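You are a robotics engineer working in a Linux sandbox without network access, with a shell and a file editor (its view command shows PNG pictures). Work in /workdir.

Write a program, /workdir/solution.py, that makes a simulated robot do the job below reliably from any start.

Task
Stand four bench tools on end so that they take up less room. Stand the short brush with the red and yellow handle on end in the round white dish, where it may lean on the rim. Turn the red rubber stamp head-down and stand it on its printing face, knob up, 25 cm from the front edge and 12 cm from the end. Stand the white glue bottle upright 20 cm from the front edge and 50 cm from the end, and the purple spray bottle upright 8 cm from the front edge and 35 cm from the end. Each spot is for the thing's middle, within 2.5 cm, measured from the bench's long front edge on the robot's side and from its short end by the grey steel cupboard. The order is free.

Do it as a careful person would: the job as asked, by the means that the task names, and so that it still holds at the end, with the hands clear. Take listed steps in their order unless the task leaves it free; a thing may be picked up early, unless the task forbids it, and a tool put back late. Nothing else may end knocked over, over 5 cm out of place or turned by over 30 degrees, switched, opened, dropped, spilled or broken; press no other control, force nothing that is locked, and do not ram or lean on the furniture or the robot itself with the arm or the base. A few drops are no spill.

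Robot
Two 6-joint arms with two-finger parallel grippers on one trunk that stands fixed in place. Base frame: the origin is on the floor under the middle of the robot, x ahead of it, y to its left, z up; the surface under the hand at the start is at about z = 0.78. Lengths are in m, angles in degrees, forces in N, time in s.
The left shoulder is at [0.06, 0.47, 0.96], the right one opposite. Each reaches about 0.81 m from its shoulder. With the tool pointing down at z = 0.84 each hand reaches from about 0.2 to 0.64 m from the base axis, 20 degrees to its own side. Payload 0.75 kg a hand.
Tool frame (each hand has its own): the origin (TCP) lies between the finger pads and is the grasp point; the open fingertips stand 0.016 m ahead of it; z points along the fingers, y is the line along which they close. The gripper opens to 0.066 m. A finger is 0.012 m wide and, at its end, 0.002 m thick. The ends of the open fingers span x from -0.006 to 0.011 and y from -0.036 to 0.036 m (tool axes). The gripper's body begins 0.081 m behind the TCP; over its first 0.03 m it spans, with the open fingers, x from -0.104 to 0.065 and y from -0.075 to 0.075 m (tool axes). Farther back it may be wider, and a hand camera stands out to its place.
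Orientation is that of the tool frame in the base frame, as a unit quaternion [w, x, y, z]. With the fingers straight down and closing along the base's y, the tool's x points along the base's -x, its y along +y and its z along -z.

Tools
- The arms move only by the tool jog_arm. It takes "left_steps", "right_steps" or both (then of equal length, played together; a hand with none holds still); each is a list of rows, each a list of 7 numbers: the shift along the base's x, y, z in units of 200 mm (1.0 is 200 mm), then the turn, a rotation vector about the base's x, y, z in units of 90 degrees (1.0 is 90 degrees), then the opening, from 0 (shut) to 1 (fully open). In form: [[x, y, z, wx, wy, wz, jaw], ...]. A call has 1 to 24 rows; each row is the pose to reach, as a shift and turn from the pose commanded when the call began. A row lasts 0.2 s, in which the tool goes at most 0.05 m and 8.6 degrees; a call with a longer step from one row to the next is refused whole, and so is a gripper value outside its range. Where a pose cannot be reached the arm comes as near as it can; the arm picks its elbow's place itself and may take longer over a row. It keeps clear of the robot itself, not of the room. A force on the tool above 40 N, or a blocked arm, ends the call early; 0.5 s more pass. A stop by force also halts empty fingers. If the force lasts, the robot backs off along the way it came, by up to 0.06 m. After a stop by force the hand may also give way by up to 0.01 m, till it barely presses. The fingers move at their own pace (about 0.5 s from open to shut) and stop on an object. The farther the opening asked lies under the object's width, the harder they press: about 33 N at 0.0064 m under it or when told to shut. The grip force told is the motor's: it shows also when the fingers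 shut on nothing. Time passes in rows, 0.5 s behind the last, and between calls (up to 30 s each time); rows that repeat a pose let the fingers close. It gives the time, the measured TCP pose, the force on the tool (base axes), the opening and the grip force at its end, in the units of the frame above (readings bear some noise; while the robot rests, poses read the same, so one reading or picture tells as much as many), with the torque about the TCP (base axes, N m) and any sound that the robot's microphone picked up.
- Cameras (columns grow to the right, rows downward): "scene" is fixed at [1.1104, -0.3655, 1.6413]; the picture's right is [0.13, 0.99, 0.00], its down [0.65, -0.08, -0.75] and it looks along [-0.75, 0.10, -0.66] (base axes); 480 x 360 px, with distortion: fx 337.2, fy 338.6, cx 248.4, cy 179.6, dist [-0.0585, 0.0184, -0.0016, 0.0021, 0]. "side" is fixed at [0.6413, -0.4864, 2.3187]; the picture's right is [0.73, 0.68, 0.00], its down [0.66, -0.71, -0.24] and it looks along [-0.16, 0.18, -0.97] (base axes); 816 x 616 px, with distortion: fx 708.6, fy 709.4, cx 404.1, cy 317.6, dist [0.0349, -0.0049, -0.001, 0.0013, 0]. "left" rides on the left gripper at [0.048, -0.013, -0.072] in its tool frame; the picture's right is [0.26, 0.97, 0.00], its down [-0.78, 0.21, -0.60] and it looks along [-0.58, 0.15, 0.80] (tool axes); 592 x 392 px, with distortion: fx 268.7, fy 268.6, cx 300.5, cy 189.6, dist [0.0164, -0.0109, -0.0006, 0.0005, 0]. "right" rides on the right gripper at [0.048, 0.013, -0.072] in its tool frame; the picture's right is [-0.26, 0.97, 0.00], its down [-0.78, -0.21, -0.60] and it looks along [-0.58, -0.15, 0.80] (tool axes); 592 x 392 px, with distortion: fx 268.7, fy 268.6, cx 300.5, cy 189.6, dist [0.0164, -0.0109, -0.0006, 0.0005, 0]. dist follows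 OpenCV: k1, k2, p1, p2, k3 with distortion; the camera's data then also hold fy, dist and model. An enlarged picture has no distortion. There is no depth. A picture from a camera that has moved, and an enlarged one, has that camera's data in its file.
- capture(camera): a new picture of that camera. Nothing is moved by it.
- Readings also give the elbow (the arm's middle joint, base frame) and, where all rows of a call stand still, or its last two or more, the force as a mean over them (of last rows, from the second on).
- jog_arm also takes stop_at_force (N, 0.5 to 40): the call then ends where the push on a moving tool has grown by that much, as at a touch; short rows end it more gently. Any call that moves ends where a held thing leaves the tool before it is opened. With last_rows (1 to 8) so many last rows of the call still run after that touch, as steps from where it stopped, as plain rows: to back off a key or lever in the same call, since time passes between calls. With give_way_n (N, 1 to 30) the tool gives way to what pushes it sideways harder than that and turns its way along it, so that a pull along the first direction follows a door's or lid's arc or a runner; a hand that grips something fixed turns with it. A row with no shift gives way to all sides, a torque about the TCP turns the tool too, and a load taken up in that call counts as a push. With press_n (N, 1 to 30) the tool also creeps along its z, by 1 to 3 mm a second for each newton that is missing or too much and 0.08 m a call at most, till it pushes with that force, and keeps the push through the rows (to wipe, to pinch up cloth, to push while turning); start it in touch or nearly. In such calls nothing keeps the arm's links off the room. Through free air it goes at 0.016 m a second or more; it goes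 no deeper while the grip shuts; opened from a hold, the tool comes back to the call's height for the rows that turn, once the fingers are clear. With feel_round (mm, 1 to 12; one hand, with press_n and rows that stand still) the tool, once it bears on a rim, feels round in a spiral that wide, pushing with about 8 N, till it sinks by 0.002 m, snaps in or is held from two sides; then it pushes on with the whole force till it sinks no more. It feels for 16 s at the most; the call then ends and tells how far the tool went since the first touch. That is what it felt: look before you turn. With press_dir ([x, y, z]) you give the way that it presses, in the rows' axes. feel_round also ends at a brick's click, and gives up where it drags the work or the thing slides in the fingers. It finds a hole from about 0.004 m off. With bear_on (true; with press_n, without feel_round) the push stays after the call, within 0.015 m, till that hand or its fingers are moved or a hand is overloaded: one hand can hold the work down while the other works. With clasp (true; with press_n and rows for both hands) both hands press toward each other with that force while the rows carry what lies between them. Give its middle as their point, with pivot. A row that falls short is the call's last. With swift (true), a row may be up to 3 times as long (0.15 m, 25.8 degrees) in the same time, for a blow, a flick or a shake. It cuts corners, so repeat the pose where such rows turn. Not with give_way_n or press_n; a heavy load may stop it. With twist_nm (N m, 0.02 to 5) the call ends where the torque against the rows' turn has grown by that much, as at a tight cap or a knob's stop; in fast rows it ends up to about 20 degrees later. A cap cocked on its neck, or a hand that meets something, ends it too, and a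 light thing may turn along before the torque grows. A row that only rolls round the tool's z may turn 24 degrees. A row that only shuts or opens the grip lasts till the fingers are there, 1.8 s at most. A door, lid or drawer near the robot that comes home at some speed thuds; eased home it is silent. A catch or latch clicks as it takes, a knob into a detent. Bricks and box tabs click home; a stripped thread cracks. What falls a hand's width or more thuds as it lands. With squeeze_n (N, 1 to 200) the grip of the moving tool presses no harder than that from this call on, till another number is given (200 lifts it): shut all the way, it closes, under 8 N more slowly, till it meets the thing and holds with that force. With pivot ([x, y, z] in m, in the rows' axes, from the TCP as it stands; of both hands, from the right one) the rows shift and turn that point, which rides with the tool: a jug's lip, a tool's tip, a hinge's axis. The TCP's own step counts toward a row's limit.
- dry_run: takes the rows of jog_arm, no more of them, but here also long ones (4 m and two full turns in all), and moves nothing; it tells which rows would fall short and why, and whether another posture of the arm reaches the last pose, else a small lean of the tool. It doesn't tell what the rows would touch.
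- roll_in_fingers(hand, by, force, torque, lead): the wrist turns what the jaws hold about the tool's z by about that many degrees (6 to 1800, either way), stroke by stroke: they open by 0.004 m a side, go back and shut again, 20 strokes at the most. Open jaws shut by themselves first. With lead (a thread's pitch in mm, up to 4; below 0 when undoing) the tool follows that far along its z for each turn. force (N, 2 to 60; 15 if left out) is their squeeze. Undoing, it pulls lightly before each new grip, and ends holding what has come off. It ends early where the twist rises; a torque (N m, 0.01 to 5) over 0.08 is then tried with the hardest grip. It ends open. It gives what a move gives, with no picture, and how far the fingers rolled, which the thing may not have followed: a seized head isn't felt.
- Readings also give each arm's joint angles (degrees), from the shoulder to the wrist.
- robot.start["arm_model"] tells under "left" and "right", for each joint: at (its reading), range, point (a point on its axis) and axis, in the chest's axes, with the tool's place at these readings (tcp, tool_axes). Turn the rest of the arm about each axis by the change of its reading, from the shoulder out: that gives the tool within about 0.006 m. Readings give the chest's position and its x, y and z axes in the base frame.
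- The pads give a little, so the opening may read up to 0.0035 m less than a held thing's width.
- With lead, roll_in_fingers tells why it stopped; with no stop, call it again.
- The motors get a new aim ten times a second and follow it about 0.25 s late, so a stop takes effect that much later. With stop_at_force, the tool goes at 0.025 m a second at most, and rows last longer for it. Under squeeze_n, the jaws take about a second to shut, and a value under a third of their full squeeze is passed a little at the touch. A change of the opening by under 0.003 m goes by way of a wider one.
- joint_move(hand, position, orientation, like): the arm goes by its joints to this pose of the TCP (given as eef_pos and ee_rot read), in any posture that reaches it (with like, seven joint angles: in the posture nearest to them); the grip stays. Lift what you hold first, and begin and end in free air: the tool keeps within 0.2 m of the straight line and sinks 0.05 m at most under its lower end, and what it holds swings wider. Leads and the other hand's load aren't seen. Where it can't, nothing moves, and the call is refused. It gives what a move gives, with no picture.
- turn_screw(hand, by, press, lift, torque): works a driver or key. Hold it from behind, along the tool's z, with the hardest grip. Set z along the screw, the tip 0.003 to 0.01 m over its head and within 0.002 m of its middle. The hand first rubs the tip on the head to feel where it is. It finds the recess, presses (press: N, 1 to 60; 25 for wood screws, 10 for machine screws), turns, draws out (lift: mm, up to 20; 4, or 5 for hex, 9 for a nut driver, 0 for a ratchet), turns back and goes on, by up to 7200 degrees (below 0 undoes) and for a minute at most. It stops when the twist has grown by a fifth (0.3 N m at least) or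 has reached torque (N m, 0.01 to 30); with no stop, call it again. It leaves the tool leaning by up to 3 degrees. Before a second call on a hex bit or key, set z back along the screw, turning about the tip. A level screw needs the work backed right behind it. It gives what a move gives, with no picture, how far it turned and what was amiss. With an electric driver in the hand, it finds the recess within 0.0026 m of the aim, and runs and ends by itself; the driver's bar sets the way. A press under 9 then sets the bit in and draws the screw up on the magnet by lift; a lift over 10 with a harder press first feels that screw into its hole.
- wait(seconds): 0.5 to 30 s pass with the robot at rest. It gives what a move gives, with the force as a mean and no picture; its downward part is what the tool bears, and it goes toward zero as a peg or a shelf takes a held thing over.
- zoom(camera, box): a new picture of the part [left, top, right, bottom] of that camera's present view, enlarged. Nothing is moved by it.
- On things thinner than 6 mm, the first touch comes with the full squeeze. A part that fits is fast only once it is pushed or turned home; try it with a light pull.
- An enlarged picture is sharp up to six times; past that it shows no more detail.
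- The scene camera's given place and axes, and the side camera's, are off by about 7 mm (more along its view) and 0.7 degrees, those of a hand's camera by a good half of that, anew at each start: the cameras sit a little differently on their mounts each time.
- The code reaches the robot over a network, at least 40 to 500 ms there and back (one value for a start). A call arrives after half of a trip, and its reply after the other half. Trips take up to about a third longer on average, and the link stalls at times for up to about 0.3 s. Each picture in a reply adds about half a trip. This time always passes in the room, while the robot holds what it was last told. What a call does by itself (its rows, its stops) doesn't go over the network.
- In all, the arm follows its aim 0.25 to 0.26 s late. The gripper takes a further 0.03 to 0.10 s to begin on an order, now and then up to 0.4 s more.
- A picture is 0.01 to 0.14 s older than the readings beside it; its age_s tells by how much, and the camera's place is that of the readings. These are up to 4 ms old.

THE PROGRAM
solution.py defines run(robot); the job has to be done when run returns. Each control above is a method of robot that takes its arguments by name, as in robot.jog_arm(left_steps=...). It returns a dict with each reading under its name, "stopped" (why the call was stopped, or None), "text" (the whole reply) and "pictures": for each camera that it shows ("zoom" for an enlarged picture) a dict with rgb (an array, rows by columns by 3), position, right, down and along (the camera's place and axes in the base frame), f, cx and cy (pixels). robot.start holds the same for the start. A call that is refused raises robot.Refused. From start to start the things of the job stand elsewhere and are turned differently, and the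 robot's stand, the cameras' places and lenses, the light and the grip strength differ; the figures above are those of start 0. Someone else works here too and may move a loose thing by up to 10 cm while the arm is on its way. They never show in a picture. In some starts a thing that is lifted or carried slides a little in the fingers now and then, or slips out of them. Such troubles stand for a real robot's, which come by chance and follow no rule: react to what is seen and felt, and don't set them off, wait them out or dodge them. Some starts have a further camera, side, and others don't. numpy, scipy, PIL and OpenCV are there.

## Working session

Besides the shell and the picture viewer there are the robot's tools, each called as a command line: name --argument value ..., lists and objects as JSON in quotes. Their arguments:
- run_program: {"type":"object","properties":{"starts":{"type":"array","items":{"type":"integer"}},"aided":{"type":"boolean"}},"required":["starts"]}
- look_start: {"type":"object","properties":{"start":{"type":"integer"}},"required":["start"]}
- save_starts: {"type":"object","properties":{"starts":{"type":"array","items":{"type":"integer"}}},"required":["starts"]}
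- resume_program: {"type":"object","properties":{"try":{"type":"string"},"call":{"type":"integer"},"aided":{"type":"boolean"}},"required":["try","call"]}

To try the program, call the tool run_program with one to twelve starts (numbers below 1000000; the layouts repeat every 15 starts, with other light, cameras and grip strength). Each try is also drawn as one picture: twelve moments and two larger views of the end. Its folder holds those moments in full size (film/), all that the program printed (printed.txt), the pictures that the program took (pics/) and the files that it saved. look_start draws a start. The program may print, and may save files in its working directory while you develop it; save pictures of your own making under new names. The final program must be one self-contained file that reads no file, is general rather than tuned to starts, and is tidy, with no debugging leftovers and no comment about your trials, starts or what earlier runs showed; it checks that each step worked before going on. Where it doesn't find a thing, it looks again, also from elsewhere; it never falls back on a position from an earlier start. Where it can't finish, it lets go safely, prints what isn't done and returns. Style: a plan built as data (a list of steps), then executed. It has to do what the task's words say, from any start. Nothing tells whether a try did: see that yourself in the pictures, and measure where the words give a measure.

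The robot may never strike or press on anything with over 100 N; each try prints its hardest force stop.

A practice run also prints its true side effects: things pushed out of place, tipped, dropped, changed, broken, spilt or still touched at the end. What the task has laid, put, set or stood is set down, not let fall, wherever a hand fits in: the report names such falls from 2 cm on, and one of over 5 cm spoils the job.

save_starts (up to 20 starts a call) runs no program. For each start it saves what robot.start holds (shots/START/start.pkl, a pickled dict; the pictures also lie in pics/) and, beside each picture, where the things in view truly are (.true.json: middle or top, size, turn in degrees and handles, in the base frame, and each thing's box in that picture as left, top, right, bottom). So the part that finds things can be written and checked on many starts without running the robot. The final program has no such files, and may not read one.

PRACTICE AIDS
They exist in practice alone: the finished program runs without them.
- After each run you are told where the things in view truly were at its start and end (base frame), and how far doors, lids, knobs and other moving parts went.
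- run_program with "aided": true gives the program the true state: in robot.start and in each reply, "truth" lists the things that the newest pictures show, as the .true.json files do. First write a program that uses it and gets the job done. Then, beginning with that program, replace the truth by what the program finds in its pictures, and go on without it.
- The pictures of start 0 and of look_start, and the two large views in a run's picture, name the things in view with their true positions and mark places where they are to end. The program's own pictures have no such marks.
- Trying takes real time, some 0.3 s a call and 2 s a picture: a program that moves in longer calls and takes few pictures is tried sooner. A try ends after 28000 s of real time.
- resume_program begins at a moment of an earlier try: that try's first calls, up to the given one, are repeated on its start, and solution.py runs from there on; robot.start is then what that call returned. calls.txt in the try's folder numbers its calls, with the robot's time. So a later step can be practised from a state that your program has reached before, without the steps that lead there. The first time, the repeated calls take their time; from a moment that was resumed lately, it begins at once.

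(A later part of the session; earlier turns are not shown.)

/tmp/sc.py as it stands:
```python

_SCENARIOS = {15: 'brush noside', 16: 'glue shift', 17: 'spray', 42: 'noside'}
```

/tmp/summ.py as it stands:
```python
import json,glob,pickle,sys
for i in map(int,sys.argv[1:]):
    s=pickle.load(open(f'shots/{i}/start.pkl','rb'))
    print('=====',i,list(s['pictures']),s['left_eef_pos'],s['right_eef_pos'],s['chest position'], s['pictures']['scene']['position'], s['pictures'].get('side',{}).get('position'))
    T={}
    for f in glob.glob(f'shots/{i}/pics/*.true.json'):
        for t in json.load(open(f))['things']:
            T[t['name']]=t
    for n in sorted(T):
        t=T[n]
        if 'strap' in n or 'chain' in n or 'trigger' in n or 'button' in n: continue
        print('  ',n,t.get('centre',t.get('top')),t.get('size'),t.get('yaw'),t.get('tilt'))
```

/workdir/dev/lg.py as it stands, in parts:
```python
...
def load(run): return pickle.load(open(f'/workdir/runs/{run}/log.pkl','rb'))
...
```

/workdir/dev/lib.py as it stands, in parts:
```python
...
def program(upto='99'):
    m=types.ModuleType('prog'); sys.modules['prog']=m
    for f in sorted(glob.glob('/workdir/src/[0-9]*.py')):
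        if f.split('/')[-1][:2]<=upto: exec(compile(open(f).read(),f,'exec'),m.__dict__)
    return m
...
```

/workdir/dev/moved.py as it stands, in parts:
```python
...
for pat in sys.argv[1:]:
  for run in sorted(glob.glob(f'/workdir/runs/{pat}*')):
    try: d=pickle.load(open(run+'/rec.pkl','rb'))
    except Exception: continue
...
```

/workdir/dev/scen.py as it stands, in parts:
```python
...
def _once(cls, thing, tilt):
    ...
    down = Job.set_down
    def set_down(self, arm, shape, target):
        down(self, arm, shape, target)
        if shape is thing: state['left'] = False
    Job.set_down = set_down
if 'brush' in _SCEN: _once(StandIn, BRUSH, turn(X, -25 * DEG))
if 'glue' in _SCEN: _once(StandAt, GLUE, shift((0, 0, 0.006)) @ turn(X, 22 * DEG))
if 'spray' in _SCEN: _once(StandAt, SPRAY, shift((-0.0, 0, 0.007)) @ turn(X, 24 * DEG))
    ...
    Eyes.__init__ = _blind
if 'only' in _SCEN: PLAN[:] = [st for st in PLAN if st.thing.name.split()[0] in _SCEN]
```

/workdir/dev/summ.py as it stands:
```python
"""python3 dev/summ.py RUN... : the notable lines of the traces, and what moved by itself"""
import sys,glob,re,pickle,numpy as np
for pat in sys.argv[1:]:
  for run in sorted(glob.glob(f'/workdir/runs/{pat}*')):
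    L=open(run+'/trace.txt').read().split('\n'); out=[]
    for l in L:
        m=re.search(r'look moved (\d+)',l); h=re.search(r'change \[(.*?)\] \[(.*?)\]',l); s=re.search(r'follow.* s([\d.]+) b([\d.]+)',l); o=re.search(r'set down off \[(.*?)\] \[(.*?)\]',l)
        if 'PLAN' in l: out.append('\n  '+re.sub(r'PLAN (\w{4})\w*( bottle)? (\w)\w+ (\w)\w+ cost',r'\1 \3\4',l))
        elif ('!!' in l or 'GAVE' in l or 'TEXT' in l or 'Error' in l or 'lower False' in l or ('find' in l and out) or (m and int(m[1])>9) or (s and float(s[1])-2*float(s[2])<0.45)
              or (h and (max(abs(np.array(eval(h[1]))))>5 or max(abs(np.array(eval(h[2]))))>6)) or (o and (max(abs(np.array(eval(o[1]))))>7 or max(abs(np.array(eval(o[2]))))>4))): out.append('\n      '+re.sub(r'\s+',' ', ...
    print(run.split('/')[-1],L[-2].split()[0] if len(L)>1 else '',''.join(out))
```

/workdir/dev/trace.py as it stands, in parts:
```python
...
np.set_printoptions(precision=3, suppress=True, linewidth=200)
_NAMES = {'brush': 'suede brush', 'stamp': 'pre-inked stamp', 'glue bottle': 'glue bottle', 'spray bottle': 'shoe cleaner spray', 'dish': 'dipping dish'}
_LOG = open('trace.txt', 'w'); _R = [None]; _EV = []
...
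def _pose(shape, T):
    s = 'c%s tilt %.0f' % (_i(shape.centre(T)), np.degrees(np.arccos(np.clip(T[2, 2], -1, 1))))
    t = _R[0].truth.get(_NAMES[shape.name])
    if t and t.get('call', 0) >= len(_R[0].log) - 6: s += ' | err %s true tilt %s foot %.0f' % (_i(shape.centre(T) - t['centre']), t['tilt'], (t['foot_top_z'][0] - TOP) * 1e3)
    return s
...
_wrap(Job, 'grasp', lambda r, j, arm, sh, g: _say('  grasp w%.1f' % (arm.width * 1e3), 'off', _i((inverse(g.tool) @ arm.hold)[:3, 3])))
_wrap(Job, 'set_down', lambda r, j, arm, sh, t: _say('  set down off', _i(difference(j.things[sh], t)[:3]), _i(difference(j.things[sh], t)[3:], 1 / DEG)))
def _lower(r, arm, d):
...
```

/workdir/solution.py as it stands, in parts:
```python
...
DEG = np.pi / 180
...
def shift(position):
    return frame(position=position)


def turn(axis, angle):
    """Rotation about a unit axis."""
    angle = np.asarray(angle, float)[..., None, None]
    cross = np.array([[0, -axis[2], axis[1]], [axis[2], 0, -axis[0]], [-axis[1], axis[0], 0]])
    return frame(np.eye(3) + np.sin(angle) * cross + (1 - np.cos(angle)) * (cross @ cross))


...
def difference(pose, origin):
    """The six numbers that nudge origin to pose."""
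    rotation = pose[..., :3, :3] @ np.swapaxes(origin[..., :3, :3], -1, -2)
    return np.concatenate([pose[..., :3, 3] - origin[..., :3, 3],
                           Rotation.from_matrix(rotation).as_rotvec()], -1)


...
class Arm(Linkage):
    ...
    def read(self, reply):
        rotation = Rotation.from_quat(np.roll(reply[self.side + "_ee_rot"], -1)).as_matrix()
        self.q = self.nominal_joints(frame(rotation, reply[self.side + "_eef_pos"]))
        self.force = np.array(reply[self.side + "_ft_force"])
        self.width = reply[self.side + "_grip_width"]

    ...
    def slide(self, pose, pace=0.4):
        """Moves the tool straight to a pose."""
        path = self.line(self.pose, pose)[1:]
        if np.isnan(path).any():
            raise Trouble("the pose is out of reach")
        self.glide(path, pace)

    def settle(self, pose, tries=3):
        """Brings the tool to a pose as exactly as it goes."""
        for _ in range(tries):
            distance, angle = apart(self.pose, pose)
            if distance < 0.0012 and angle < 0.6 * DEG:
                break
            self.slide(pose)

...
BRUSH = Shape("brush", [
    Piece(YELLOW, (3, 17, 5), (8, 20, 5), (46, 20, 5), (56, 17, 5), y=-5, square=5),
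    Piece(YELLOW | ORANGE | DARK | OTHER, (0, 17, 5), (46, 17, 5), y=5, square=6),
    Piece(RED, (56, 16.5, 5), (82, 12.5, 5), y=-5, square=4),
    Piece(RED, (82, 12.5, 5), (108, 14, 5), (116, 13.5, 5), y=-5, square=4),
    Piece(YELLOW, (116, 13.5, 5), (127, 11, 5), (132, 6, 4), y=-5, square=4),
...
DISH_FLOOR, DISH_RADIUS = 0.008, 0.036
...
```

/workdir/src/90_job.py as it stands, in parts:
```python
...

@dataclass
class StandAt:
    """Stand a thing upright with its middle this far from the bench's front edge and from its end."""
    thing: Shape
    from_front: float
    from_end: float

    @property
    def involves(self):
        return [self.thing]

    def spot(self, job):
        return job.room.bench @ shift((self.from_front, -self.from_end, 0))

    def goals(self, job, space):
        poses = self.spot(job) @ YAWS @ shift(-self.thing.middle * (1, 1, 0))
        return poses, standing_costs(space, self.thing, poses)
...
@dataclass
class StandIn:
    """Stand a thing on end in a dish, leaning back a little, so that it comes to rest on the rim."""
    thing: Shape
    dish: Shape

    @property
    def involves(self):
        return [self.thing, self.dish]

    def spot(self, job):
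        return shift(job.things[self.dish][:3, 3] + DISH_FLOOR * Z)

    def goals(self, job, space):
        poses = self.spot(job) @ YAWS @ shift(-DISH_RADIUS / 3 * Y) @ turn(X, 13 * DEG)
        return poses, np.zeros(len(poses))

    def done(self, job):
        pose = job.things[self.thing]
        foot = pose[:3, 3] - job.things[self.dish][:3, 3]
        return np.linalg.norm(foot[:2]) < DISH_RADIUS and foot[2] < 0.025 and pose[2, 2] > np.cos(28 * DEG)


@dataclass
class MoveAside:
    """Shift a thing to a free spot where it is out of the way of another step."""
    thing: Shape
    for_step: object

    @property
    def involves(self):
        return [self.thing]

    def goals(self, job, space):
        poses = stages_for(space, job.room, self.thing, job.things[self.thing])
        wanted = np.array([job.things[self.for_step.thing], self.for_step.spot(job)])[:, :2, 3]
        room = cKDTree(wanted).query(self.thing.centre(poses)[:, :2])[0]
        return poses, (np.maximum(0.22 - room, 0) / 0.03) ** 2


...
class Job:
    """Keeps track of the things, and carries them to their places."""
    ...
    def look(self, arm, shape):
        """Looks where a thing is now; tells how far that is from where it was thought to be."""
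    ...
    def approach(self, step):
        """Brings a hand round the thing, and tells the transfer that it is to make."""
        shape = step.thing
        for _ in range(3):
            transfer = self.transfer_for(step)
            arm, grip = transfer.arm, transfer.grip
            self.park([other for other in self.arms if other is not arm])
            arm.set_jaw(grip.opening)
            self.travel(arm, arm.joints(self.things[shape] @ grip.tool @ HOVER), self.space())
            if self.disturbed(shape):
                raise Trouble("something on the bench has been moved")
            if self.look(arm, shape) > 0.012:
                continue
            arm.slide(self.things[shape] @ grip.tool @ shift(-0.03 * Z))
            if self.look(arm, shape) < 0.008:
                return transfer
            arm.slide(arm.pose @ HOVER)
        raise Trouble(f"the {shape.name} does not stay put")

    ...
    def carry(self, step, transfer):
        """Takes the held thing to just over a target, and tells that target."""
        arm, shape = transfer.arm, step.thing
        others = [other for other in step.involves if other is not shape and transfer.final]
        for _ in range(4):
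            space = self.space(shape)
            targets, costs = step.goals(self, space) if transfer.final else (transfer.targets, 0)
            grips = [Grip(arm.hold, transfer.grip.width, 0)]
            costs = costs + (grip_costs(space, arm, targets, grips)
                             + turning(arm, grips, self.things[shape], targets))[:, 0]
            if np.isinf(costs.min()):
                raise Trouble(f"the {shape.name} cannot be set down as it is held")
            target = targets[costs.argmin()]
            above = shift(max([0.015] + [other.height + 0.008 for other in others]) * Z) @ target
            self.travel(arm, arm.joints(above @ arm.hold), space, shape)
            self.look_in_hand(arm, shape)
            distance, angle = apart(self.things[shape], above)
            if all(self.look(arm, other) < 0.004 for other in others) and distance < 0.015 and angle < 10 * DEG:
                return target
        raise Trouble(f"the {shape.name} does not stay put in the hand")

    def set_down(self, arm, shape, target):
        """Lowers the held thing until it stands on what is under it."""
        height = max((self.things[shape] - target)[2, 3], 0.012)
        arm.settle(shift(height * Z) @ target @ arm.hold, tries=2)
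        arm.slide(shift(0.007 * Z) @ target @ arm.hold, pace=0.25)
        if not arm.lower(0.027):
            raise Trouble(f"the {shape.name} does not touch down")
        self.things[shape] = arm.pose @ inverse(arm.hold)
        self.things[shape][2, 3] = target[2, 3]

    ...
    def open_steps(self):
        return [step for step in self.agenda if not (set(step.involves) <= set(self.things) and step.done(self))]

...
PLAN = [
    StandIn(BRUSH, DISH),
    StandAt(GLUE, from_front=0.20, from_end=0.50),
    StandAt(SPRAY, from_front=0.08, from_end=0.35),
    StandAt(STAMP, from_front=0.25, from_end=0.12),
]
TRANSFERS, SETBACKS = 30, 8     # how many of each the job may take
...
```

```bash
cd /workdir; cat > dev/lean.py <<'E'
"""python3 dev/lean.py RUN... : true brush against true dish round every release over the dish"""
import sys,glob,pickle,numpy as np
verbose='-v' in sys.argv
for pat in sys.argv[1:]:
  for run in sorted(glob.glob(f'/workdir/runs/{pat}*')):
    try: d=pickle.load(open(run+'/rec.pkl','rb'))
    except Exception: continue
    T={}; rows=[]; jaw=1; high=False; s0=None
    for i,(n,kw,r) in enumerate(d['log']):
        for t in r.get('truth') or []: T[t['name']]=t
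        b,s=T.get('suede brush'),T.get('dipping dish')
        if n=='jog_arm' and b and s:
            j=next(iter(kw.values()))[-1][-1]; off=np.subtract(b['centre'],s['centre'])
            if np.hypot(*off[:2])<0.06 and b['foot_top_z'][0]<0.86:
                if b['foot_top_z'][0]>0.82: high=True; s0=s['centre']; rows=[]
                y=np.radians(b['yaw']); u=np.array([np.cos(y),np.sin(y)])
                rows.append(f"#{i} t{b['tilt']} a{off[:2]@u*1e3:.0f} c{(u[0]*off[1]-u[1]*off[0])*1e3:.0f} f{b['foot_top_z'][0]*1e3-788:.0f}"+(f" DISHTILT {s['tilt']}" if s['tilt'] else ''))
                if jaw==0 and j>0 and high:
                    print(run.split('/')[-1],' | '.join(rows if verbose else [rows[0],*rows[-2:]]),'dish moved %.0f'%(np.linalg.norm(np.subtract(s['centre'],s0))*1e3)); high=False
            jaw=j
E
python3 dev/lean.py 013 014 015 016 | cut -c1-150
```

```text
013_start0 #78 t91 a14 c1 f58 | #86 t92 a12 c3 f0 | #87 t90 a-13 c-8 f0 dish moved 0
014_start1 #118 t91 a11 c-8 f64 | #126 t91 a15 c-1 f0 | #127 t90 a16 c2 f0 dish moved 0
014_start2 #99 t90 a-13 c-5 f56 | #107 t90 a-11 c7 f0 | #108 t90 a13 c-1 f0 dish moved 0
014_start3 #121 t91 a14 c-0 f67 | #130 t91 a17 c0 f0 | #131 t90 a19 c0 f0 dish moved 0
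014_start4 #80 t90 a8 c11 f63 | #89 t91 a15 c3 f0 | #90 t90 a15 c2 f0 dish moved 0
014_start5 #80 t91 a9 c-10 f60 | #89 t90 a4 c14 f0 | #90 t90 a14 c-3 f0 dish moved 0
014_start6 #76 t91 a9 c8 f60 | #83 t92 a12 c-4 f0 | #84 t90 a15 c-0 f0 dish moved 0
015_start10 #79 t90 a13 c2 f53 | #87 t91 a14 c2 f0 | #88 t90 a16 c-2 f0 dish moved 0
015_start11 #77 t91 a11 c-8 f48 | #86 t91 a14 c0 f0 | #87 t141 a-38 c-3 f-3 dish moved 0
015_start12 #77 t91 a15 c-1 f53 | #84 t91 a13 c6 f0 | #85 t129 a-29 c5 f-4 dish moved 0
015_start13 #77 t90 a-9 c11 f62 | #84 t91 a16 c6 f1 | #85 t90 a17 c7 f0 dish moved 0
015_start14 #79 t90 a11 c-2 f55 | #88 t91 a13 c2 f0 | #89 t90 a15 c2 f0 dish moved 0
015_start7 #77 t90 a-5 c-11 f52 | #85 t91 a15 c-1 f0 | #86 t91 a14 c6 f0 dish moved 0
015_start8 #78 t91 a14 c2 f50 | #88 t91 a15 c-4 f0 | #89 t90 a15 c6 f0 dish moved 0
015_start9 #125 t89 a-9 c6 f50 | #133 t90 a-1 c14 f0 | #134 t90 a14 c-4 f0 dish moved 0
016_start15 #137 t103 a-4 c-0 f51 | #146 t104 a-2 c4 f-2 | #147 t155 a-29 c-0 f-2 dish moved 0
016_start15 #579 t76 a-27 c4 f52 | #586 t76 a-25 c7 f0 | #587 t30 a-25 c1 f0 dish moved 1
016_start15 #750 t77 a-25 c4 f52 | #755 t75 a-25 c-0 f0 | #756 t31 a-25 c0 f0 dish moved 0
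016_start15 #964 t76 a-25 c3 f59 | #973 t75 a-28 c4 f3 | #974 t30 a-24 c-2 f0 dish moved 1
016_start15 #1047 t102 a-37 c3 f51 | #1055 t104 a-28 c4 f-2 | #1056 t155 a-30 c1 f-2 dish moved 5
016_start15 #1133 t76 a-27 c-2 f49 | #1141 t75 a-25 c7 f0 | #1142 t30 a-24 c-1 f0 dish moved 0
016_start15 #1181 t77 a-26 c-4 f54 | #1186 t74 a-30 c-0 f0 | #1187 t31 a-25 c-0 f0 dish moved 0
016_start15 #1259 t77 a-30 c3 f52 | #1266 t78 a-28 c2 f0 | #1267 t30 a-23 c0 f0 dish moved 0
016_start15 #1340 t76 a-30 c-1 f49 | #1349 t74 a-28 c1 f0 | #1350 t31 a-25 c-0 f0 dish moved 0
016_start15 #1448 t77 a-26 c1 f50 | #1459 t76 a-29 c-2 f0 | #1460 t30 a-24 c-1 f0 dish moved 0
016_start16 #140 t77 a-25 c-1 f53 | #147 t76 a-30 c-1 f0 | #148 t76 a-30 c-1 f0 dish moved 1
016_start17 #80 t75 a-27 c1 f52 | #88 t72 a-32 c2 f0 | #89 t31 a-25 c-0 f0 dish moved 0
016_start17 #131 t109 a-32 c-2 f45 | #139 t109 a-32 c-3 f-3 | #140 t155 a-29 c-2 f-2 dish moved 0
016_start17 #249 t76 a-25 c0 f47 | #256 t76 a-28 c4 f0 | #257 t75 a-29 c3 f0 dish moved 0
016_start41 #80 t77 a-25 c3 f52 | #86 t78 a-27 c1 f2 | #87 t30 a-23 c0 f0 dish moved 0
016_start41 #128 t77 a-30 c-3 f58 | #135 t77 a-31 c-3 f0 | #136 t77 a-31 c-0 f0 dish moved 0
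016_start42 #70 t77 a-26 c-1 f56 | #78 t77 a-29 c-2 f0 | #79 t77 a-30 c-0 f0 dish moved 0
016_start43 #79 t77 a-30 c-1 f52 | #87 t78 a-28 c-5 f0 | #88 t77 a-28 c-3 f0 dish moved 1
```

```bash
cd /workdir; cp -r src /tmp/src_016; python3 - <<'E'
import re
p='src/90_job.py'; s=open(p).read()
s=s.replace('''@dataclass
class StandAt:
    """Stand a thing upright with its middle this far from the bench's front edge and from its end."""
    thing: Shape
    from_front: float
    from_end: float

    @property
    def involves(self):
        return [self.thing]
''','''@dataclass
class Step:
    thing: Shape
    run_up = np.eye(4)          # from where it is set down back to where it is lowered, in its own axes

    @property
    def involves(self):
        return [self.thing]


@dataclass
class StandAt(Step):
    """Stand a thing upright with its middle this far from the bench's front edge and from its end."""
    from_front: float
    from_end: float
''')
s=s.replace('''class StandIn:
    """Stand a thing on end in a dish, leaning back a little, so that it comes to rest on the rim."""
    thing: Shape
    dish: Shape
''','''class StandIn(Step):
    """Stand a thing on end in a dish, with its heavy side eased against the wall, so that it cannot tip."""
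    dish: Shape
    run_up = shift(-0.02 * Y)
''')
s=s.replace('''shift(-DISH_RADIUS / 3 * Y) @ turn(X, 13 * DEG)''','''shift((DISH_RADIUS - 0.008) * Y) @ turn(X, -2 * DEG)''')
s=s.replace('''class MoveAside:
    """Shift a thing to a free spot where it is out of the way of another step."""
    thing: Shape
    for_step: object

    @property
    def involves(self):
        return [self.thing]
''','''class MoveAside(Step):
    """Shift a thing to a free spot where it is out of the way of another step."""
    for_step: Step
''')
s=s.replace('''        """Takes the held thing to just over a target, and tells that target."""
        arm, shape = transfer.arm, step.thing
        others = [other for other in step.involves if other is not shape and transfer.final]
''','''        """Takes the held thing to just over a target; tells the poses through which to set it down there."""
        arm, shape = transfer.arm, step.thing
        others = [other for other in step.involves if other is not shape and transfer.final]
''')
s=s.replace('''            above = shift(max([0.015] + [other.height + 0.008 for other in others]) * Z) @ target
''','''            way = [target @ step.run_up, target] if others else [target]
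            above = shift(max([0.015] + [other.height + 0.008 for other in others]) * Z) @ way[0]
''')
s=s.replace('''                return target
''','''                return way
''')
s=s.replace('''    def set_down(self, arm, shape, target):
        """Lowers the held thing until it stands on what is under it."""
        height = max((self.things[shape] - target)[2, 3], 0.012)
        arm.settle(shift(height * Z) @ target @ arm.hold, tries=2)
        arm.slide(shift(0.007 * Z) @ target @ arm.hold, pace=0.25)
''','''    def set_down(self, arm, shape, way):
        """Lowers the held thing until it stands on what is under it."""
        height = max((self.things[shape] - way[0])[2, 3], 0.012)
        arm.settle(shift(height * Z) @ way[0] @ arm.hold, tries=2)
        for pose in way:
            arm.slide(shift(0.007 * Z) @ pose @ arm.hold, pace=0.25)
''')
s=s.replace("self.things[shape][2, 3] = target[2, 3]","self.things[shape][2, 3] = way[-1][2, 3]")
s=s.replace('''        self.look(arm, shape)

    # Working''','''        for involved in step.involves:
            self.look(arm, involved)

    # Working''')
open(p,'w').write(s)
p='dev/trace.py'; s=open(p).read()
s=s.replace("difference(j.things[sh], t)","difference(j.things[sh], t[-1])")
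open(p,'w').write(s)
p='dev/scen.py'; s=open(p).read()
s=s.replace("if 'brush' in _SCEN: _once(StandIn, BRUSH, turn(X, -25 * DEG))","if 'back' in _SCEN: _once(StandIn, BRUSH, shift(-0.025 * Y) @ turn(X, 16 * DEG))\nif 'fore' in _SCEN: _once(StandIn, BRUSH, shift(-0.025 * Y) @ turn(X, -12 * DEG))")
s=s.replace("if 'only' in _SCEN: PLAN[:] = [st for st in PLAN if st.thing.name.split()[0] in _SCEN]","if 'only' in _SCEN:\n    _open = Job.open_steps\n    Job.open_steps = lambda j: [st for st in _open(j) if st.thing is BRUSH]\n    _review = Job.review\n    Job.review = lambda j: (j.in_doubt or j.open_steps()) and _review(j)\n    TRANSFERS = 5")
open(p,'w').write(s)
E
echo "
_SCENARIOS = {k: 'only' + ' noside' * (k % 3 == 0) for k in range(100)}" > /tmp/sc.py; python3 dev/mk.py 99 dev/rec.py dev/trace.py /tmp/sc.py dev/scen.py; python3 -c "import ast;ast.parse(open('solution.py').read())"; python3 -c "
import sys; sys.path.insert(0,'.')
from dev.lib import *; P=program(); print(P.PLAN[0].run_up, P.PLAN[1].from_end)"
```

```text
[[ 1.    0.    0.   -0.  ]
 [ 0.    1.    0.   -0.02]
 [ 0.    0.    1.   -0.  ]
 [ 0.    0.    0.    1.  ]] 0.5
```

run_program --starts '[11,12,15,17,41,3,4,7]' --aided true

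```text
start 11: the program ran to its end; ended at 189 s after 98 calls; force stops 0; side effects: none; picture: runs/017_start11/film.png
truly, at the start (base frame, m): suede brush middle [0.291, 0.08, 0.79], turned -128.0 degrees; dip dish top [0.453, 0.043, 0.788], turned -19.0 degrees; shoe cleaner spray middle [0.316, 0.263, 0.892], turned 0.0 degrees; bench end top [0.42, 0.16, 0.78], turned -90.0 degrees; pre-inked stamp middle [0.566, 0.171, 0.795], turned -91.0 degrees; glue bottle middle [0.374, -0.254, 0.867], turned -164.0 degrees; packing strip top [0.39, -0.42, 0.78], turned -90.0 degrees; shoe cleaner spray trigger middle [0.285, 0.263, 0.96], turned to -0.0 degrees (shut 0.0, open 20.0); short end of the ankle strap middle [0.561, -0.129, 0.866]; solid toe form middle [0.376, 0.17, 0.796], turned -90.0 degrees; dipping dish middle [0.453, 0.043, 0.803], turned -19.0 degrees; short end of the ankle strap middle [0.562, -0.217, 0.866]; ankle strap middle [0.598, -0.162, 0.843]; parcel scale tare button middle [0.564, -0.02, 0.799], slid to -0.0 (shut 0.0, open 0.002); ankle strap middle [0.594, -0.253, 0.841]; silver left shoe ankle chain middle [0.619, -0.169, 0.827], turned to 0.0 degrees (shut -70.0, open 70.0)
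truly, at the end (base frame, m): suede brush middle [0.428, 0.038, 0.854], turned 13.0 degrees; dip dish top [0.449, 0.043, 0.788], turned -17.0 degrees; shoe cleaner spray middle [0.316, 0.263, 0.892], turned 0.0 degrees; bench end top [0.42, 0.16, 0.78], turned -90.0 degrees; pre-inked stamp middle [0.566, 0.171, 0.795], turned -91.0 degrees; glue bottle middle [0.374, -0.254, 0.867], turned -164.0 degrees; packing strip top [0.39, -0.42, 0.78], turned -90.0 degrees; shoe cleaner spray trigger middle [0.285, 0.263, 0.96], turned to -0.0 degrees (shut 0.0, open 20.0); lid of the front GOLD EU 36 box middle [0.339, -0.898, 0.938], turned -89.0 degrees
truly, parts that move: shoe cleaner spray trigger turns from 0 (shut) to 20 (open) degrees: -0 at the start, -0 to -0 on the way, -0 at the end; parcel scale tare button slides from 0 (shut) to 2 (open) mm: -0 at the start, -0 to -0 on the way, -0 at the end; silver left shoe ankle chain turns from -70 (shut) to 70 (open) degrees: 0 at the start, 0 to 0 on the way, 0 at the end; silver right shoe ankle chain turns from -70 (shut) to 70 (open) degrees: 0 at the start, 0 to 0 on the way, 0 at the end; blower switch turns from -12 (shut) to 12 (open) degrees: -12 at the start, -12 to -12 on the way, -12 at the end; heat dial turns from -45 (shut) to 45 (open) degrees: -45 at the start, -45 to -45 on the way, -45 at the end; blower head turns from -30 (shut) to 25 (open) degrees: -0 at the start, -0 to -0 on the way, -0 at the end; print key slides from 0 (shut) to 2 (open) mm: -0 at the start, -0 to -0 on the way, -0 at the end

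start 12: the program ran to its end; ended at 186 s after 85 calls; force stops 0; side effects: none; picture: runs/017_start12/film.png
truly, at the start (base frame, m): suede brush middle [0.339, -0.066, 0.79], turned 174.0 degrees; dip dish top [0.468, -0.003, 0.788], turned 176.0 degrees; shoe cleaner spray middle [0.301, 0.182, 0.892], turned 1.0 degrees; bench end top [0.42, 0.11, 0.78], turned -90.0 degrees; pre-inked stamp middle [0.566, 0.121, 0.795], turned -91.0 degrees; glue bottle middle [0.37, -0.36, 0.867], turned 2.0 degrees; packing strip top [0.39, -0.47, 0.78], turned -90.0 degrees; shoe cleaner spray trigger middle [0.271, 0.182, 0.96], turned to -0.0 degrees (shut 0.0, open 20.0); solid toe form middle [0.376, 0.12, 0.796], turned -90.0 degrees; dipping dish middle [0.468, -0.003, 0.803], turned 176.0 degrees; short end of the ankle strap middle [0.561, -0.179, 0.866]; short end of the ankle strap middle [0.562, -0.267, 0.866]; parcel scale tare button middle [0.564, -0.07, 0.799], slid to -0.0 (shut 0.0, open 0.002); ankle strap middle [0.598, -0.212, 0.843]; silver left shoe ankle chain middle [0.619, -0.219, 0.827], turned to 0.0 degrees (shut -70.0, open 70.0); ankle strap middle [0.594, -0.303, 0.841]
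truly, at the end (base frame, m): suede brush middle [0.442, -0.009, 0.854], turned 16.0 degrees; dip dish top [0.463, -0.006, 0.788], turned 174.0 degrees; shoe cleaner spray middle [0.301, 0.182, 0.892], turned 1.0 degrees; bench end top [0.42, 0.11, 0.78], turned -90.0 degrees; pre-inked stamp middle [0.566, 0.121, 0.795], turned -91.0 degrees; glue bottle middle [0.37, -0.36, 0.867], turned 2.0 degrees; packing strip top [0.39, -0.47, 0.78], turned -90.0 degrees; shoe cleaner spray trigger middle [0.271, 0.182, 0.96], turned to -0.0 degrees (shut 0.0, open 20.0)
truly, parts that move: shoe cleaner spray trigger turns from 0 (shut) to 20 (open) degrees: -0 at the start, -0 to -0 on the way, -0 at the end; parcel scale tare button slides from 0 (shut) to 2 (open) mm: -0 at the start, -0 to -0 on the way, -0 at the end; silver left shoe ankle chain turns from -70 (shut) to 70 (open) degrees: 0 at the start, 0 to 0 on the way, 0 at the end; heat dial turns from -45 (shut) to 45 (open) degrees: -45 at the start, -45 to -45 on the way, -45 at the end; blower switch turns from -12 (shut) to 12 (open) degrees: -12 at the start, -12 to -12 on the way, -12 at the end; blower head turns from -30 (shut) to 25 (open) degrees: -0 at the start, -0 to -0 on the way, -0 at the end; silver right shoe ankle chain turns from -70 (shut) to 70 (open) degrees: 0 at the start, 0 to 0 on the way, 0 at the end

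start 15: the program ran to its end; ended at 209 s after 88 calls; force stops 0; side effects: none; picture: runs/017_start15/film.png
truly, at the start (base frame, m): suede brush middle [0.285, -0.028, 0.79], turned 98.0 degrees; dip dish top [0.413, -0.041, 0.788], turned -18.0 degrees; shoe cleaner spray middle [0.298, 0.197, 0.892], turned 0.0 degrees; bench end top [0.37, 0.11, 0.78], turned -90.0 degrees; pre-inked stamp middle [0.516, 0.121, 0.795], turned -91.0 degrees; glue bottle middle [0.321, -0.323, 0.867], turned -21.0 degrees; packing strip top [0.34, -0.47, 0.78], turned -90.0 degrees; shoe cleaner spray trigger middle [0.267, 0.197, 0.96], turned to -0.0 degrees (shut 0.0, open 20.0); solid toe form middle [0.326, 0.12, 0.796], turned -90.0 degrees; short end of the ankle strap middle [0.511, -0.179, 0.866]; dipping dish middle [0.413, -0.041, 0.803], turned -18.0 degrees; short end of the ankle strap middle [0.512, -0.267, 0.866]; parcel scale tare button middle [0.514, -0.07, 0.799], slid to -0.0 (shut 0.0, open 0.002); ankle strap middle [0.548, -0.212, 0.843]; silver left shoe ankle chain middle [0.569, -0.219, 0.827], turned to 0.0 degrees (shut -70.0, open 70.0); left party shoe middle [0.611, -0.185, 0.834], turned -86.0 degrees
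truly, at the end (base frame, m): suede brush middle [0.384, -0.033, 0.854], turned -15.0 degrees; dip dish top [0.41, -0.042, 0.788], turned -18.0 degrees; shoe cleaner spray middle [0.298, 0.197, 0.892], turned 0.0 degrees; bench end top [0.37, 0.11, 0.78], turned -90.0 degrees; pre-inked stamp middle [0.516, 0.121, 0.795], turned -91.0 degrees; glue bottle middle [0.321, -0.323, 0.867], turned -21.0 degrees; packing strip top [0.34, -0.47, 0.78], turned -90.0 degrees; shoe cleaner spray trigger middle [0.267, 0.197, 0.96], turned to -0.0 degrees (shut 0.0, open 20.0)
truly, parts that move: shoe cleaner spray trigger turns from 0 (shut) to 20 (open) degrees: -0 at the start, -0 to -0 on the way, -0 at the end; parcel scale tare button slides from 0 (shut) to 2 (open) mm: -0 at the start, -0 to -0 on the way, -0 at the end; silver left shoe ankle chain turns from -70 (shut) to 70 (open) degrees: 0 at the start, 0 to 0 on the way, 0 at the end; silver right shoe ankle chain turns from -70 (shut) to 70 (open) degrees: 0 at the start, 0 to 0 on the way, 0 at the end; blower switch turns from -12 (shut) to 12 (open) degrees: -12 at the start, -12 to -12 on the way, -12 at the end; blower head turns from -30 (shut) to 25 (open) degrees: -0 at the start, -0 to -0 on the way, -0 at the end; heat dial turns from -45 (shut) to 45 (open) degrees: -45 at the start, -45 to -45 on the way, -45 at the end; blower fan turns from 0 (shut) to 360 (open) degrees: 0 at the start, 0 to 0 on the way, 0 at the end

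start 17: the program ran to its end; ended at 195 s after 98 calls; force stops 0; side effects: none; picture: runs/017_start17/film.png
truly, at the start (base frame, m): suede brush middle [0.302, 0.003, 0.79], turned 68.0 degrees; dip dish top [0.403, 0.007, 0.788], turned -1.0 degrees; shoe cleaner spray middle [0.273, 0.123, 0.892], turned 0.0 degrees; bench end top [0.37, 0.11, 0.78], turned -90.0 degrees; pre-inked stamp middle [0.516, 0.121, 0.795], turned -91.0 degrees; glue bottle middle [0.339, -0.362, 0.867], turned -50.0 degrees; packing strip top [0.34, -0.47, 0.78], turned -90.0 degrees; shoe cleaner spray trigger middle [0.242, 0.123, 0.96], turned to -0.0 degrees (shut 0.0, open 20.0); solid toe form middle [0.392, 0.118, 0.796], turned -89.0 degrees; dipping dish middle [0.403, 0.007, 0.803], turned -1.0 degrees; short end of the ankle strap middle [0.511, -0.179, 0.866]; short end of the ankle strap middle [0.512, -0.268, 0.866]; blower switch middle [0.64, 0.16, 0.836], turned to -12.0 degrees (shut -12.0, open 12.0); parcel scale tare button middle [0.514, -0.07, 0.799], slid to -0.0 (shut 0.0, open 0.002); heat dial middle [0.638, 0.235, 0.84], turned to -45.0 degrees (shut -45.0, open 45.0); ankle strap middle [0.548, -0.212, 0.843]
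truly, at the end (base frame, m): suede brush middle [0.405, -0.018, 0.854], turned 93.0 degrees; dip dish top [0.403, 0.003, 0.788], turned -1.0 degrees; shoe cleaner spray middle [0.273, 0.123, 0.892], turned 0.0 degrees; bench end top [0.37, 0.11, 0.78], turned -90.0 degrees; pre-inked stamp middle [0.516, 0.121, 0.795], turned -91.0 degrees; glue bottle middle [0.339, -0.362, 0.867], turned -50.0 degrees; packing strip top [0.34, -0.47, 0.78], turned -90.0 degrees
truly, parts that move: shoe cleaner spray trigger turns from 0 (shut) to 20 (open) degrees: -0 at the start, -0 to -0 on the way, -0 at the end; blower switch turns from -12 (shut) to 12 (open) degrees: -12 at the start, -12 to -12 on the way, -12 at the end; parcel scale tare button slides from 0 (shut) to 2 (open) mm: -0 at the start, -0 to -0 on the way, -0 at the end; heat dial turns from -45 (shut) to 45 (open) degrees: -45 at the start, -45 to -45 on the way, -45 at the end; silver left shoe ankle chain turns from -70 (shut) to 70 (open) degrees: 0 at the start, 0 to 0 on the way, 0 at the end; blower head turns from -30 (shut) to 25 (open) degrees: -0 at the start, -0 to -0 on the way, -0 at the end; silver right shoe ankle chain turns from -70 (shut) to 70 (open) degrees: 0 at the start, 0 to 0 on the way, 0 at the end; print key slides from 0 (shut) to 2 (open) mm: -0 at the start, -0 to -0 on the way, -0 at the end

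start 41: the program ran to its end; ended at 199 s after 97 calls; force stops 0; side effects: none; picture: runs/017_start41/film.png
truly, at the start (base frame, m): suede brush middle [0.291, 0.08, 0.79], turned -128.0 degrees; dip dish top [0.453, 0.043, 0.788], turned -19.0 degrees; shoe cleaner spray middle [0.316, 0.263, 0.892], turned 0.0 degrees; bench end top [0.42, 0.16, 0.78], turned -90.0 degrees; pre-inked stamp middle [0.566, 0.171, 0.795], turned -91.0 degrees; glue bottle middle [0.374, -0.254, 0.867], turned -164.0 degrees; packing strip top [0.39, -0.42, 0.78], turned -90.0 degrees; dipping dish middle [0.453, 0.043, 0.803], turned -19.0 degrees; solid toe form middle [0.376, 0.17, 0.796], turned -90.0 degrees; short end of the ankle strap middle [0.561, -0.129, 0.866]; short end of the ankle strap middle [0.562, -0.217, 0.866]; parcel scale tare button middle [0.564, -0.02, 0.799], slid to -0.0 (shut 0.0, open 0.002); ankle strap middle [0.598, -0.162, 0.843]; silver left shoe ankle chain middle [0.619, -0.169, 0.827], turned to 0.0 degrees (shut -70.0, open 70.0); left party shoe middle [0.661, -0.135, 0.834], turned -86.0 degrees; ankle strap middle [0.594, -0.253, 0.841]
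truly, at the end (base frame, m): suede brush middle [0.427, 0.037, 0.854], turned 14.0 degrees; dip dish top [0.449, 0.043, 0.788], turned -17.0 degrees; shoe cleaner spray middle [0.316, 0.263, 0.892], turned 0.0 degrees; bench end top [0.42, 0.16, 0.78], turned -90.0 degrees; pre-inked stamp middle [0.566, 0.171, 0.795], turned -91.0 degrees; glue bottle middle [0.374, -0.254, 0.867], turned -164.0 degrees; packing strip top [0.39, -0.42, 0.78], turned -90.0 degrees; shoe cleaner spray trigger middle [0.285, 0.263, 0.96], turned to -0.0 degrees (shut 0.0, open 20.0); lid of the front GOLD EU 36 box middle [0.339, -0.898, 0.938], turned -89.0 degrees
truly, parts that move: parcel scale tare button slides from 0 (shut) to 2 (open) mm: -0 at the start, -0 to -0 on the way, -0 at the end; silver left shoe ankle chain turns from -70 (shut) to 70 (open) degrees: 0 at the start, 0 to 0 on the way, 0 at the end; shoe cleaner spray trigger turns from 0 (shut) to 20 (open) degrees: -0 at the start, -0 to -0 on the way, -0 at the end; blower switch turns from -12 (shut) to 12 (open) degrees: -12 at the start, -12 to -12 on the way, -12 at the end; heat dial turns from -45 (shut) to 45 (open) degrees: -45 at the start, -45 to -45 on the way, -45 at the end; blower head turns from -30 (shut) to 25 (open) degrees: -0 at the start, -0 to -0 on the way, -0 at the end; silver right shoe ankle chain turns from -70 (shut) to 70 (open) degrees: 0 at the start, 0 to 0 on the way, 0 at the end; print key slides from 0 (shut) to 2 (open) mm: -0 at the start, -0 to -0 on the way, -0 at the end

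start 3: the program ran to its end; ended at 285 s after 127 calls; force stops 0; side effects: none; picture: runs/017_start3/film.png
truly, at the start (base frame, m): suede brush middle [0.307, -0.001, 0.79], turned -88.0 degrees; dip dish top [0.417, -0.033, 0.788], turned -91.0 degrees; shoe cleaner spray middle [0.28, 0.138, 0.892], turned 0.0 degrees; bench end top [0.37, 0.11, 0.78], turned -90.0 degrees; pre-inked stamp middle [0.516, 0.121, 0.795], turned -91.0 degrees; glue bottle middle [0.331, -0.309, 0.867], turned -67.0 degrees; packing strip top [0.34, -0.47, 0.78], turned -90.0 degrees; shoe cleaner spray trigger middle [0.249, 0.138, 0.96], turned to -0.0 degrees (shut 0.0, open 20.0); solid toe form middle [0.392, 0.107, 0.796], turned -84.0 degrees; short end of the ankle strap middle [0.511, -0.179, 0.866]; dipping dish middle [0.417, -0.033, 0.803], turned -91.0 degrees; short end of the ankle strap middle [0.512, -0.268, 0.866]; ankle strap middle [0.548, -0.212, 0.843]; parcel scale tare button middle [0.514, -0.07, 0.799], slid to -0.0 (shut 0.0, open 0.002); silver left shoe ankle chain middle [0.569, -0.219, 0.827], turned to 0.0 degrees (shut -70.0, open 70.0); ankle strap middle [0.544, -0.304, 0.841]
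truly, at the end (base frame, m): suede brush middle [0.388, -0.026, 0.854], turned -14.0 degrees; dip dish top [0.412, -0.034, 0.788], turned -90.0 degrees; shoe cleaner spray middle [0.28, 0.138, 0.892], turned 0.0 degrees; bench end top [0.37, 0.11, 0.78], turned -90.0 degrees; pre-inked stamp middle [0.516, 0.121, 0.795], turned -91.0 degrees; glue bottle middle [0.331, -0.309, 0.867], turned -67.0 degrees; packing strip top [0.34, -0.47, 0.78], turned -90.0 degrees
truly, parts that move: shoe cleaner spray trigger turns from 0 (shut) to 20 (open) degrees: -0 at the start, -0 to -0 on the way, -0 at the end; parcel scale tare button slides from 0 (shut) to 2 (open) mm: -0 at the start, -0 to -0 on the way, -0 at the end; silver left shoe ankle chain turns from -70 (shut) to 70 (open) degrees: 0 at the start, 0 to 0 on the way, 0 at the end; silver right shoe ankle chain turns from -70 (shut) to 70 (open) degrees: 0 at the start, 0 to 0 on the way, 0 at the end; blower head turns from -30 (shut) to 25 (open) degrees: -0 at the start, -0 to -0 on the way, -0 at the end; blower switch turns from -12 (shut) to 12 (open) degrees: -12 at the start, -12 to -12 on the way, -12 at the end; heat dial turns from -45 (shut) to 45 (open) degrees: -45 at the start, -45 to -45 on the way, -45 at the end; print key slides from 0 (shut) to 2 (open) mm: -0 at the start, -0 to -0 on the way, -0 at the end

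start 4: the program ran to its end; ended at 210 s after 99 calls; force stops 0; side effects: none; picture: runs/017_start4/film.png
truly, at the start (base frame, m): suede brush middle [0.258, 0.046, 0.79], turned -33.0 degrees; dip dish top [0.415, -0.03, 0.788], turned -114.0 degrees; shoe cleaner spray middle [0.291, 0.227, 0.892], turned 0.0 degrees; bench end top [0.37, 0.11, 0.78], turned -90.0 degrees; pre-inked stamp middle [0.516, 0.121, 0.795], turned -91.0 degrees; glue bottle middle [0.333, -0.3, 0.867], turned 104.0 degrees; packing strip top [0.34, -0.47, 0.78], turned -90.0 degrees; shoe cleaner spray trigger middle [0.26, 0.227, 0.96], turned to -0.0 degrees (shut 0.0, open 20.0); dipping dish middle [0.415, -0.03, 0.803], turned -114.0 degrees; solid toe form middle [0.326, 0.12, 0.796], turned -90.0 degrees; short end of the ankle strap middle [0.511, -0.179, 0.866]; parcel scale tare button middle [0.514, -0.07, 0.799], slid to -0.0 (shut 0.0, open 0.002); short end of the ankle strap middle [0.512, -0.268, 0.866]; ankle strap middle [0.548, -0.212, 0.843]; silver left shoe ankle chain middle [0.569, -0.219, 0.827], turned to 0.0 degrees (shut -70.0, open 70.0); left party shoe middle [0.611, -0.185, 0.834], turned -86.0 degrees
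truly, at the end (base frame, m): suede brush middle [0.425, -0.003, 0.854], turned -106.0 degrees; dip dish top [0.415, -0.028, 0.788], turned -114.0 degrees; shoe cleaner spray middle [0.291, 0.227, 0.892], turned 0.0 degrees; pre-inked stamp middle [0.516, 0.121, 0.795], turned -91.0 degrees; glue bottle middle [0.333, -0.3, 0.867], turned 104.0 degrees; packing strip top [0.34, -0.47, 0.78], turned -90.0 degrees; shoe cleaner spray trigger middle [0.26, 0.227, 0.96], turned to -0.0 degrees (shut 0.0, open 20.0)
truly, parts that move: shoe cleaner spray trigger turns from 0 (shut) to 20 (open) degrees: -0 at the start, -0 to -0 on the way, -0 at the end; parcel scale tare button slides from 0 (shut) to 2 (open) mm: -0 at the start, -0 to -0 on the way, -0 at the end; silver left shoe ankle chain turns from -70 (shut) to 70 (open) degrees: 0 at the start, 0 to 0 on the way, 0 at the end; blower switch turns from -12 (shut) to 12 (open) degrees: -12 at the start, -12 to -12 on the way, -12 at the end; blower head turns from -30 (shut) to 25 (open) degrees: -0 at the start, -0 to -0 on the way, -0 at the end; heat dial turns from -45 (shut) to 45 (open) degrees: -45 at the start, -45 to -45 on the way, -45 at the end; silver right shoe ankle chain turns from -70 (shut) to 70 (open) degrees: 0 at the start, 0 to 0 on the way, 0 at the end; print key slides from 0 (shut) to 2 (open) mm: -0 at the start, -0 to -0 on the way, -0 at the end

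start 7: the program ran to its end; ended at 219 s after 102 calls; force stops 0; side effects: none; picture: runs/017_start7/film.png
truly, at the start (base frame, m): suede brush middle [0.254, -0.03, 0.79], turned 106.0 degrees; dip dish top [0.415, -0.031, 0.788], turned 135.0 degrees; shoe cleaner spray middle [0.292, 0.28, 0.892], turned 0.0 degrees; bench end top [0.37, 0.11, 0.78], turned -90.0 degrees; pre-inked stamp middle [0.516, 0.121, 0.795], turned -91.0 degrees; glue bottle middle [0.354, -0.27, 0.867], turned -147.0 degrees; packing strip top [0.34, -0.47, 0.78], turned -90.0 degrees; shoe cleaner spray trigger middle [0.261, 0.28, 0.96], turned to -0.0 degrees (shut 0.0, open 20.0); solid toe form middle [0.326, 0.12, 0.796], turned -90.0 degrees; short end of the ankle strap middle [0.511, -0.179, 0.866]; dipping dish middle [0.415, -0.031, 0.803], turned 135.0 degrees; short end of the ankle strap middle [0.512, -0.267, 0.866]; ankle strap middle [0.548, -0.212, 0.843]; parcel scale tare button middle [0.514, -0.07, 0.799], slid to -0.0 (shut 0.0, open 0.002); heat dial middle [0.638, 0.235, 0.84], turned to -45.0 degrees (shut -45.0, open 45.0); silver left shoe ankle chain middle [0.569, -0.219, 0.827], turned to 0.0 degrees (shut -70.0, open 70.0)
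truly, at the end (base frame, m): suede brush middle [0.39, -0.024, 0.854], turned -14.0 degrees; dip dish top [0.411, -0.032, 0.788], turned 134.0 degrees; shoe cleaner spray middle [0.292, 0.28, 0.892], turned 0.0 degrees; bench end top [0.37, 0.11, 0.78], turned -90.0 degrees; pre-inked stamp middle [0.516, 0.121, 0.795], turned -91.0 degrees; glue bottle middle [0.354, -0.27, 0.867], turned -147.0 degrees; packing strip top [0.34, -0.47, 0.78], turned -90.0 degrees; shoe cleaner spray trigger middle [0.261, 0.28, 0.96], turned to -0.0 degrees (shut 0.0, open 20.0)
truly, parts that move: shoe cleaner spray trigger turns from 0 (shut) to 20 (open) degrees: -0 at the start, -0 to -0 on the way, -0 at the end; parcel scale tare button slides from 0 (shut) to 2 (open) mm: -0 at the start, -0 to -0 on the way, -0 at the end; heat dial turns from -45 (shut) to 45 (open) degrees: -45 at the start, -45 to -45 on the way, -45 at the end; silver left shoe ankle chain turns from -70 (shut) to 70 (open) degrees: 0 at the start, 0 to 0 on the way, 0 at the end; silver right shoe ankle chain turns from -70 (shut) to 70 (open) degrees: 0 at the start, 0 to 0 on the way, 0 at the end; blower switch turns from -12 (shut) to 12 (open) degrees: -12 at the start, -12 to -12 on the way, -12 at the end; blower head turns from -30 (shut) to 25 (open) degrees: -0 at the start, -0 to -0 on the way, -0 at the end; print key slides from 0 (shut) to 2 (open) mm: -0 at the start, -0 to -0 on the way, -0 at the end
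```

```bash
cd /workdir; python3 dev/lean.py 017 | cut -c1-150; python3 dev/summ.py 017 | cut -c1-190
```

```text
017_start11 #80 t93 a-8 c1 f57 | #88 t93 a-24 c5 f-1 | #89 t91 a-22 c-0 f0 dish moved 4
017_start12 #71 t93 a-8 c-1 f55 | #77 t93 a-24 c3 f-1 | #78 t90 a-21 c3 f0 dish moved 6
017_start15 #71 t92 a-8 c1 f55 | #80 t93 a-26 c2 f-1 | #81 t95 a-27 c2 f-1 dish moved 3
017_start17 #80 t91 a-6 c-4 f57 | #88 t92 a-20 c-10 f0 | #89 t90 a-21 c-1 f0 dish moved 4
017_start3 #111 t92 a-12 c-3 f57 | #119 t93 a-24 c-2 f-1 | #120 t94 a-25 c2 f-1 dish moved 5
017_start4 #81 t93 a-9 c3 f53 | #89 t94 a-26 c4 f-1 | #90 t95 a-27 c3 f-1 dish moved 2
017_start41 #79 t92 a-9 c3 f55 | #85 t92 a-25 c2 f0 | #86 t90 a-23 c-0 f0 dish moved 4
017_start7 #79 t92 a-9 c-2 f55 | #92 t93 a-24 c4 f0 | #93 t90 a22 c-2 f0 dish moved 4
017_start11 #98 
  #43 brus lf 1.5 at [0,5,99] tilt 75
017_start12 #85 
  #41 brus rf 2.0 at [0,5,97] tilt 85
017_start15 #88 
  #41 brus rf 1.1 at [0,4,100] tilt 65
017_start17 #98 
  #44 brus rf 1.4 at [0,4,100] tilt 65
017_start3 #127 
  #41 brus rs 5.6 at [0,5,95] tilt 95
  #79 brus rf 1.6 at [0,5,99] tilt 75
017_start4 #99 
  #44 brus lf 6.9 at [0,5,85] tilt 85
017_start41 #97 
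  #43 brus lf 1.6 at [0,5,99] tilt 75
      #90 follow brush e188 s0.71 b0.17 c[425,37,853] tilt 0 | err [-2,0,-1] true tilt 90 foot 8
      #92 find brush e190 s0.73 b0.13 c[425,37,854] tilt 0 | err [-2,0,0] true tilt 90 foot 8
017_start7 #102 
  #43 brus rf 1.3 at [0,4,100] tilt 65
```

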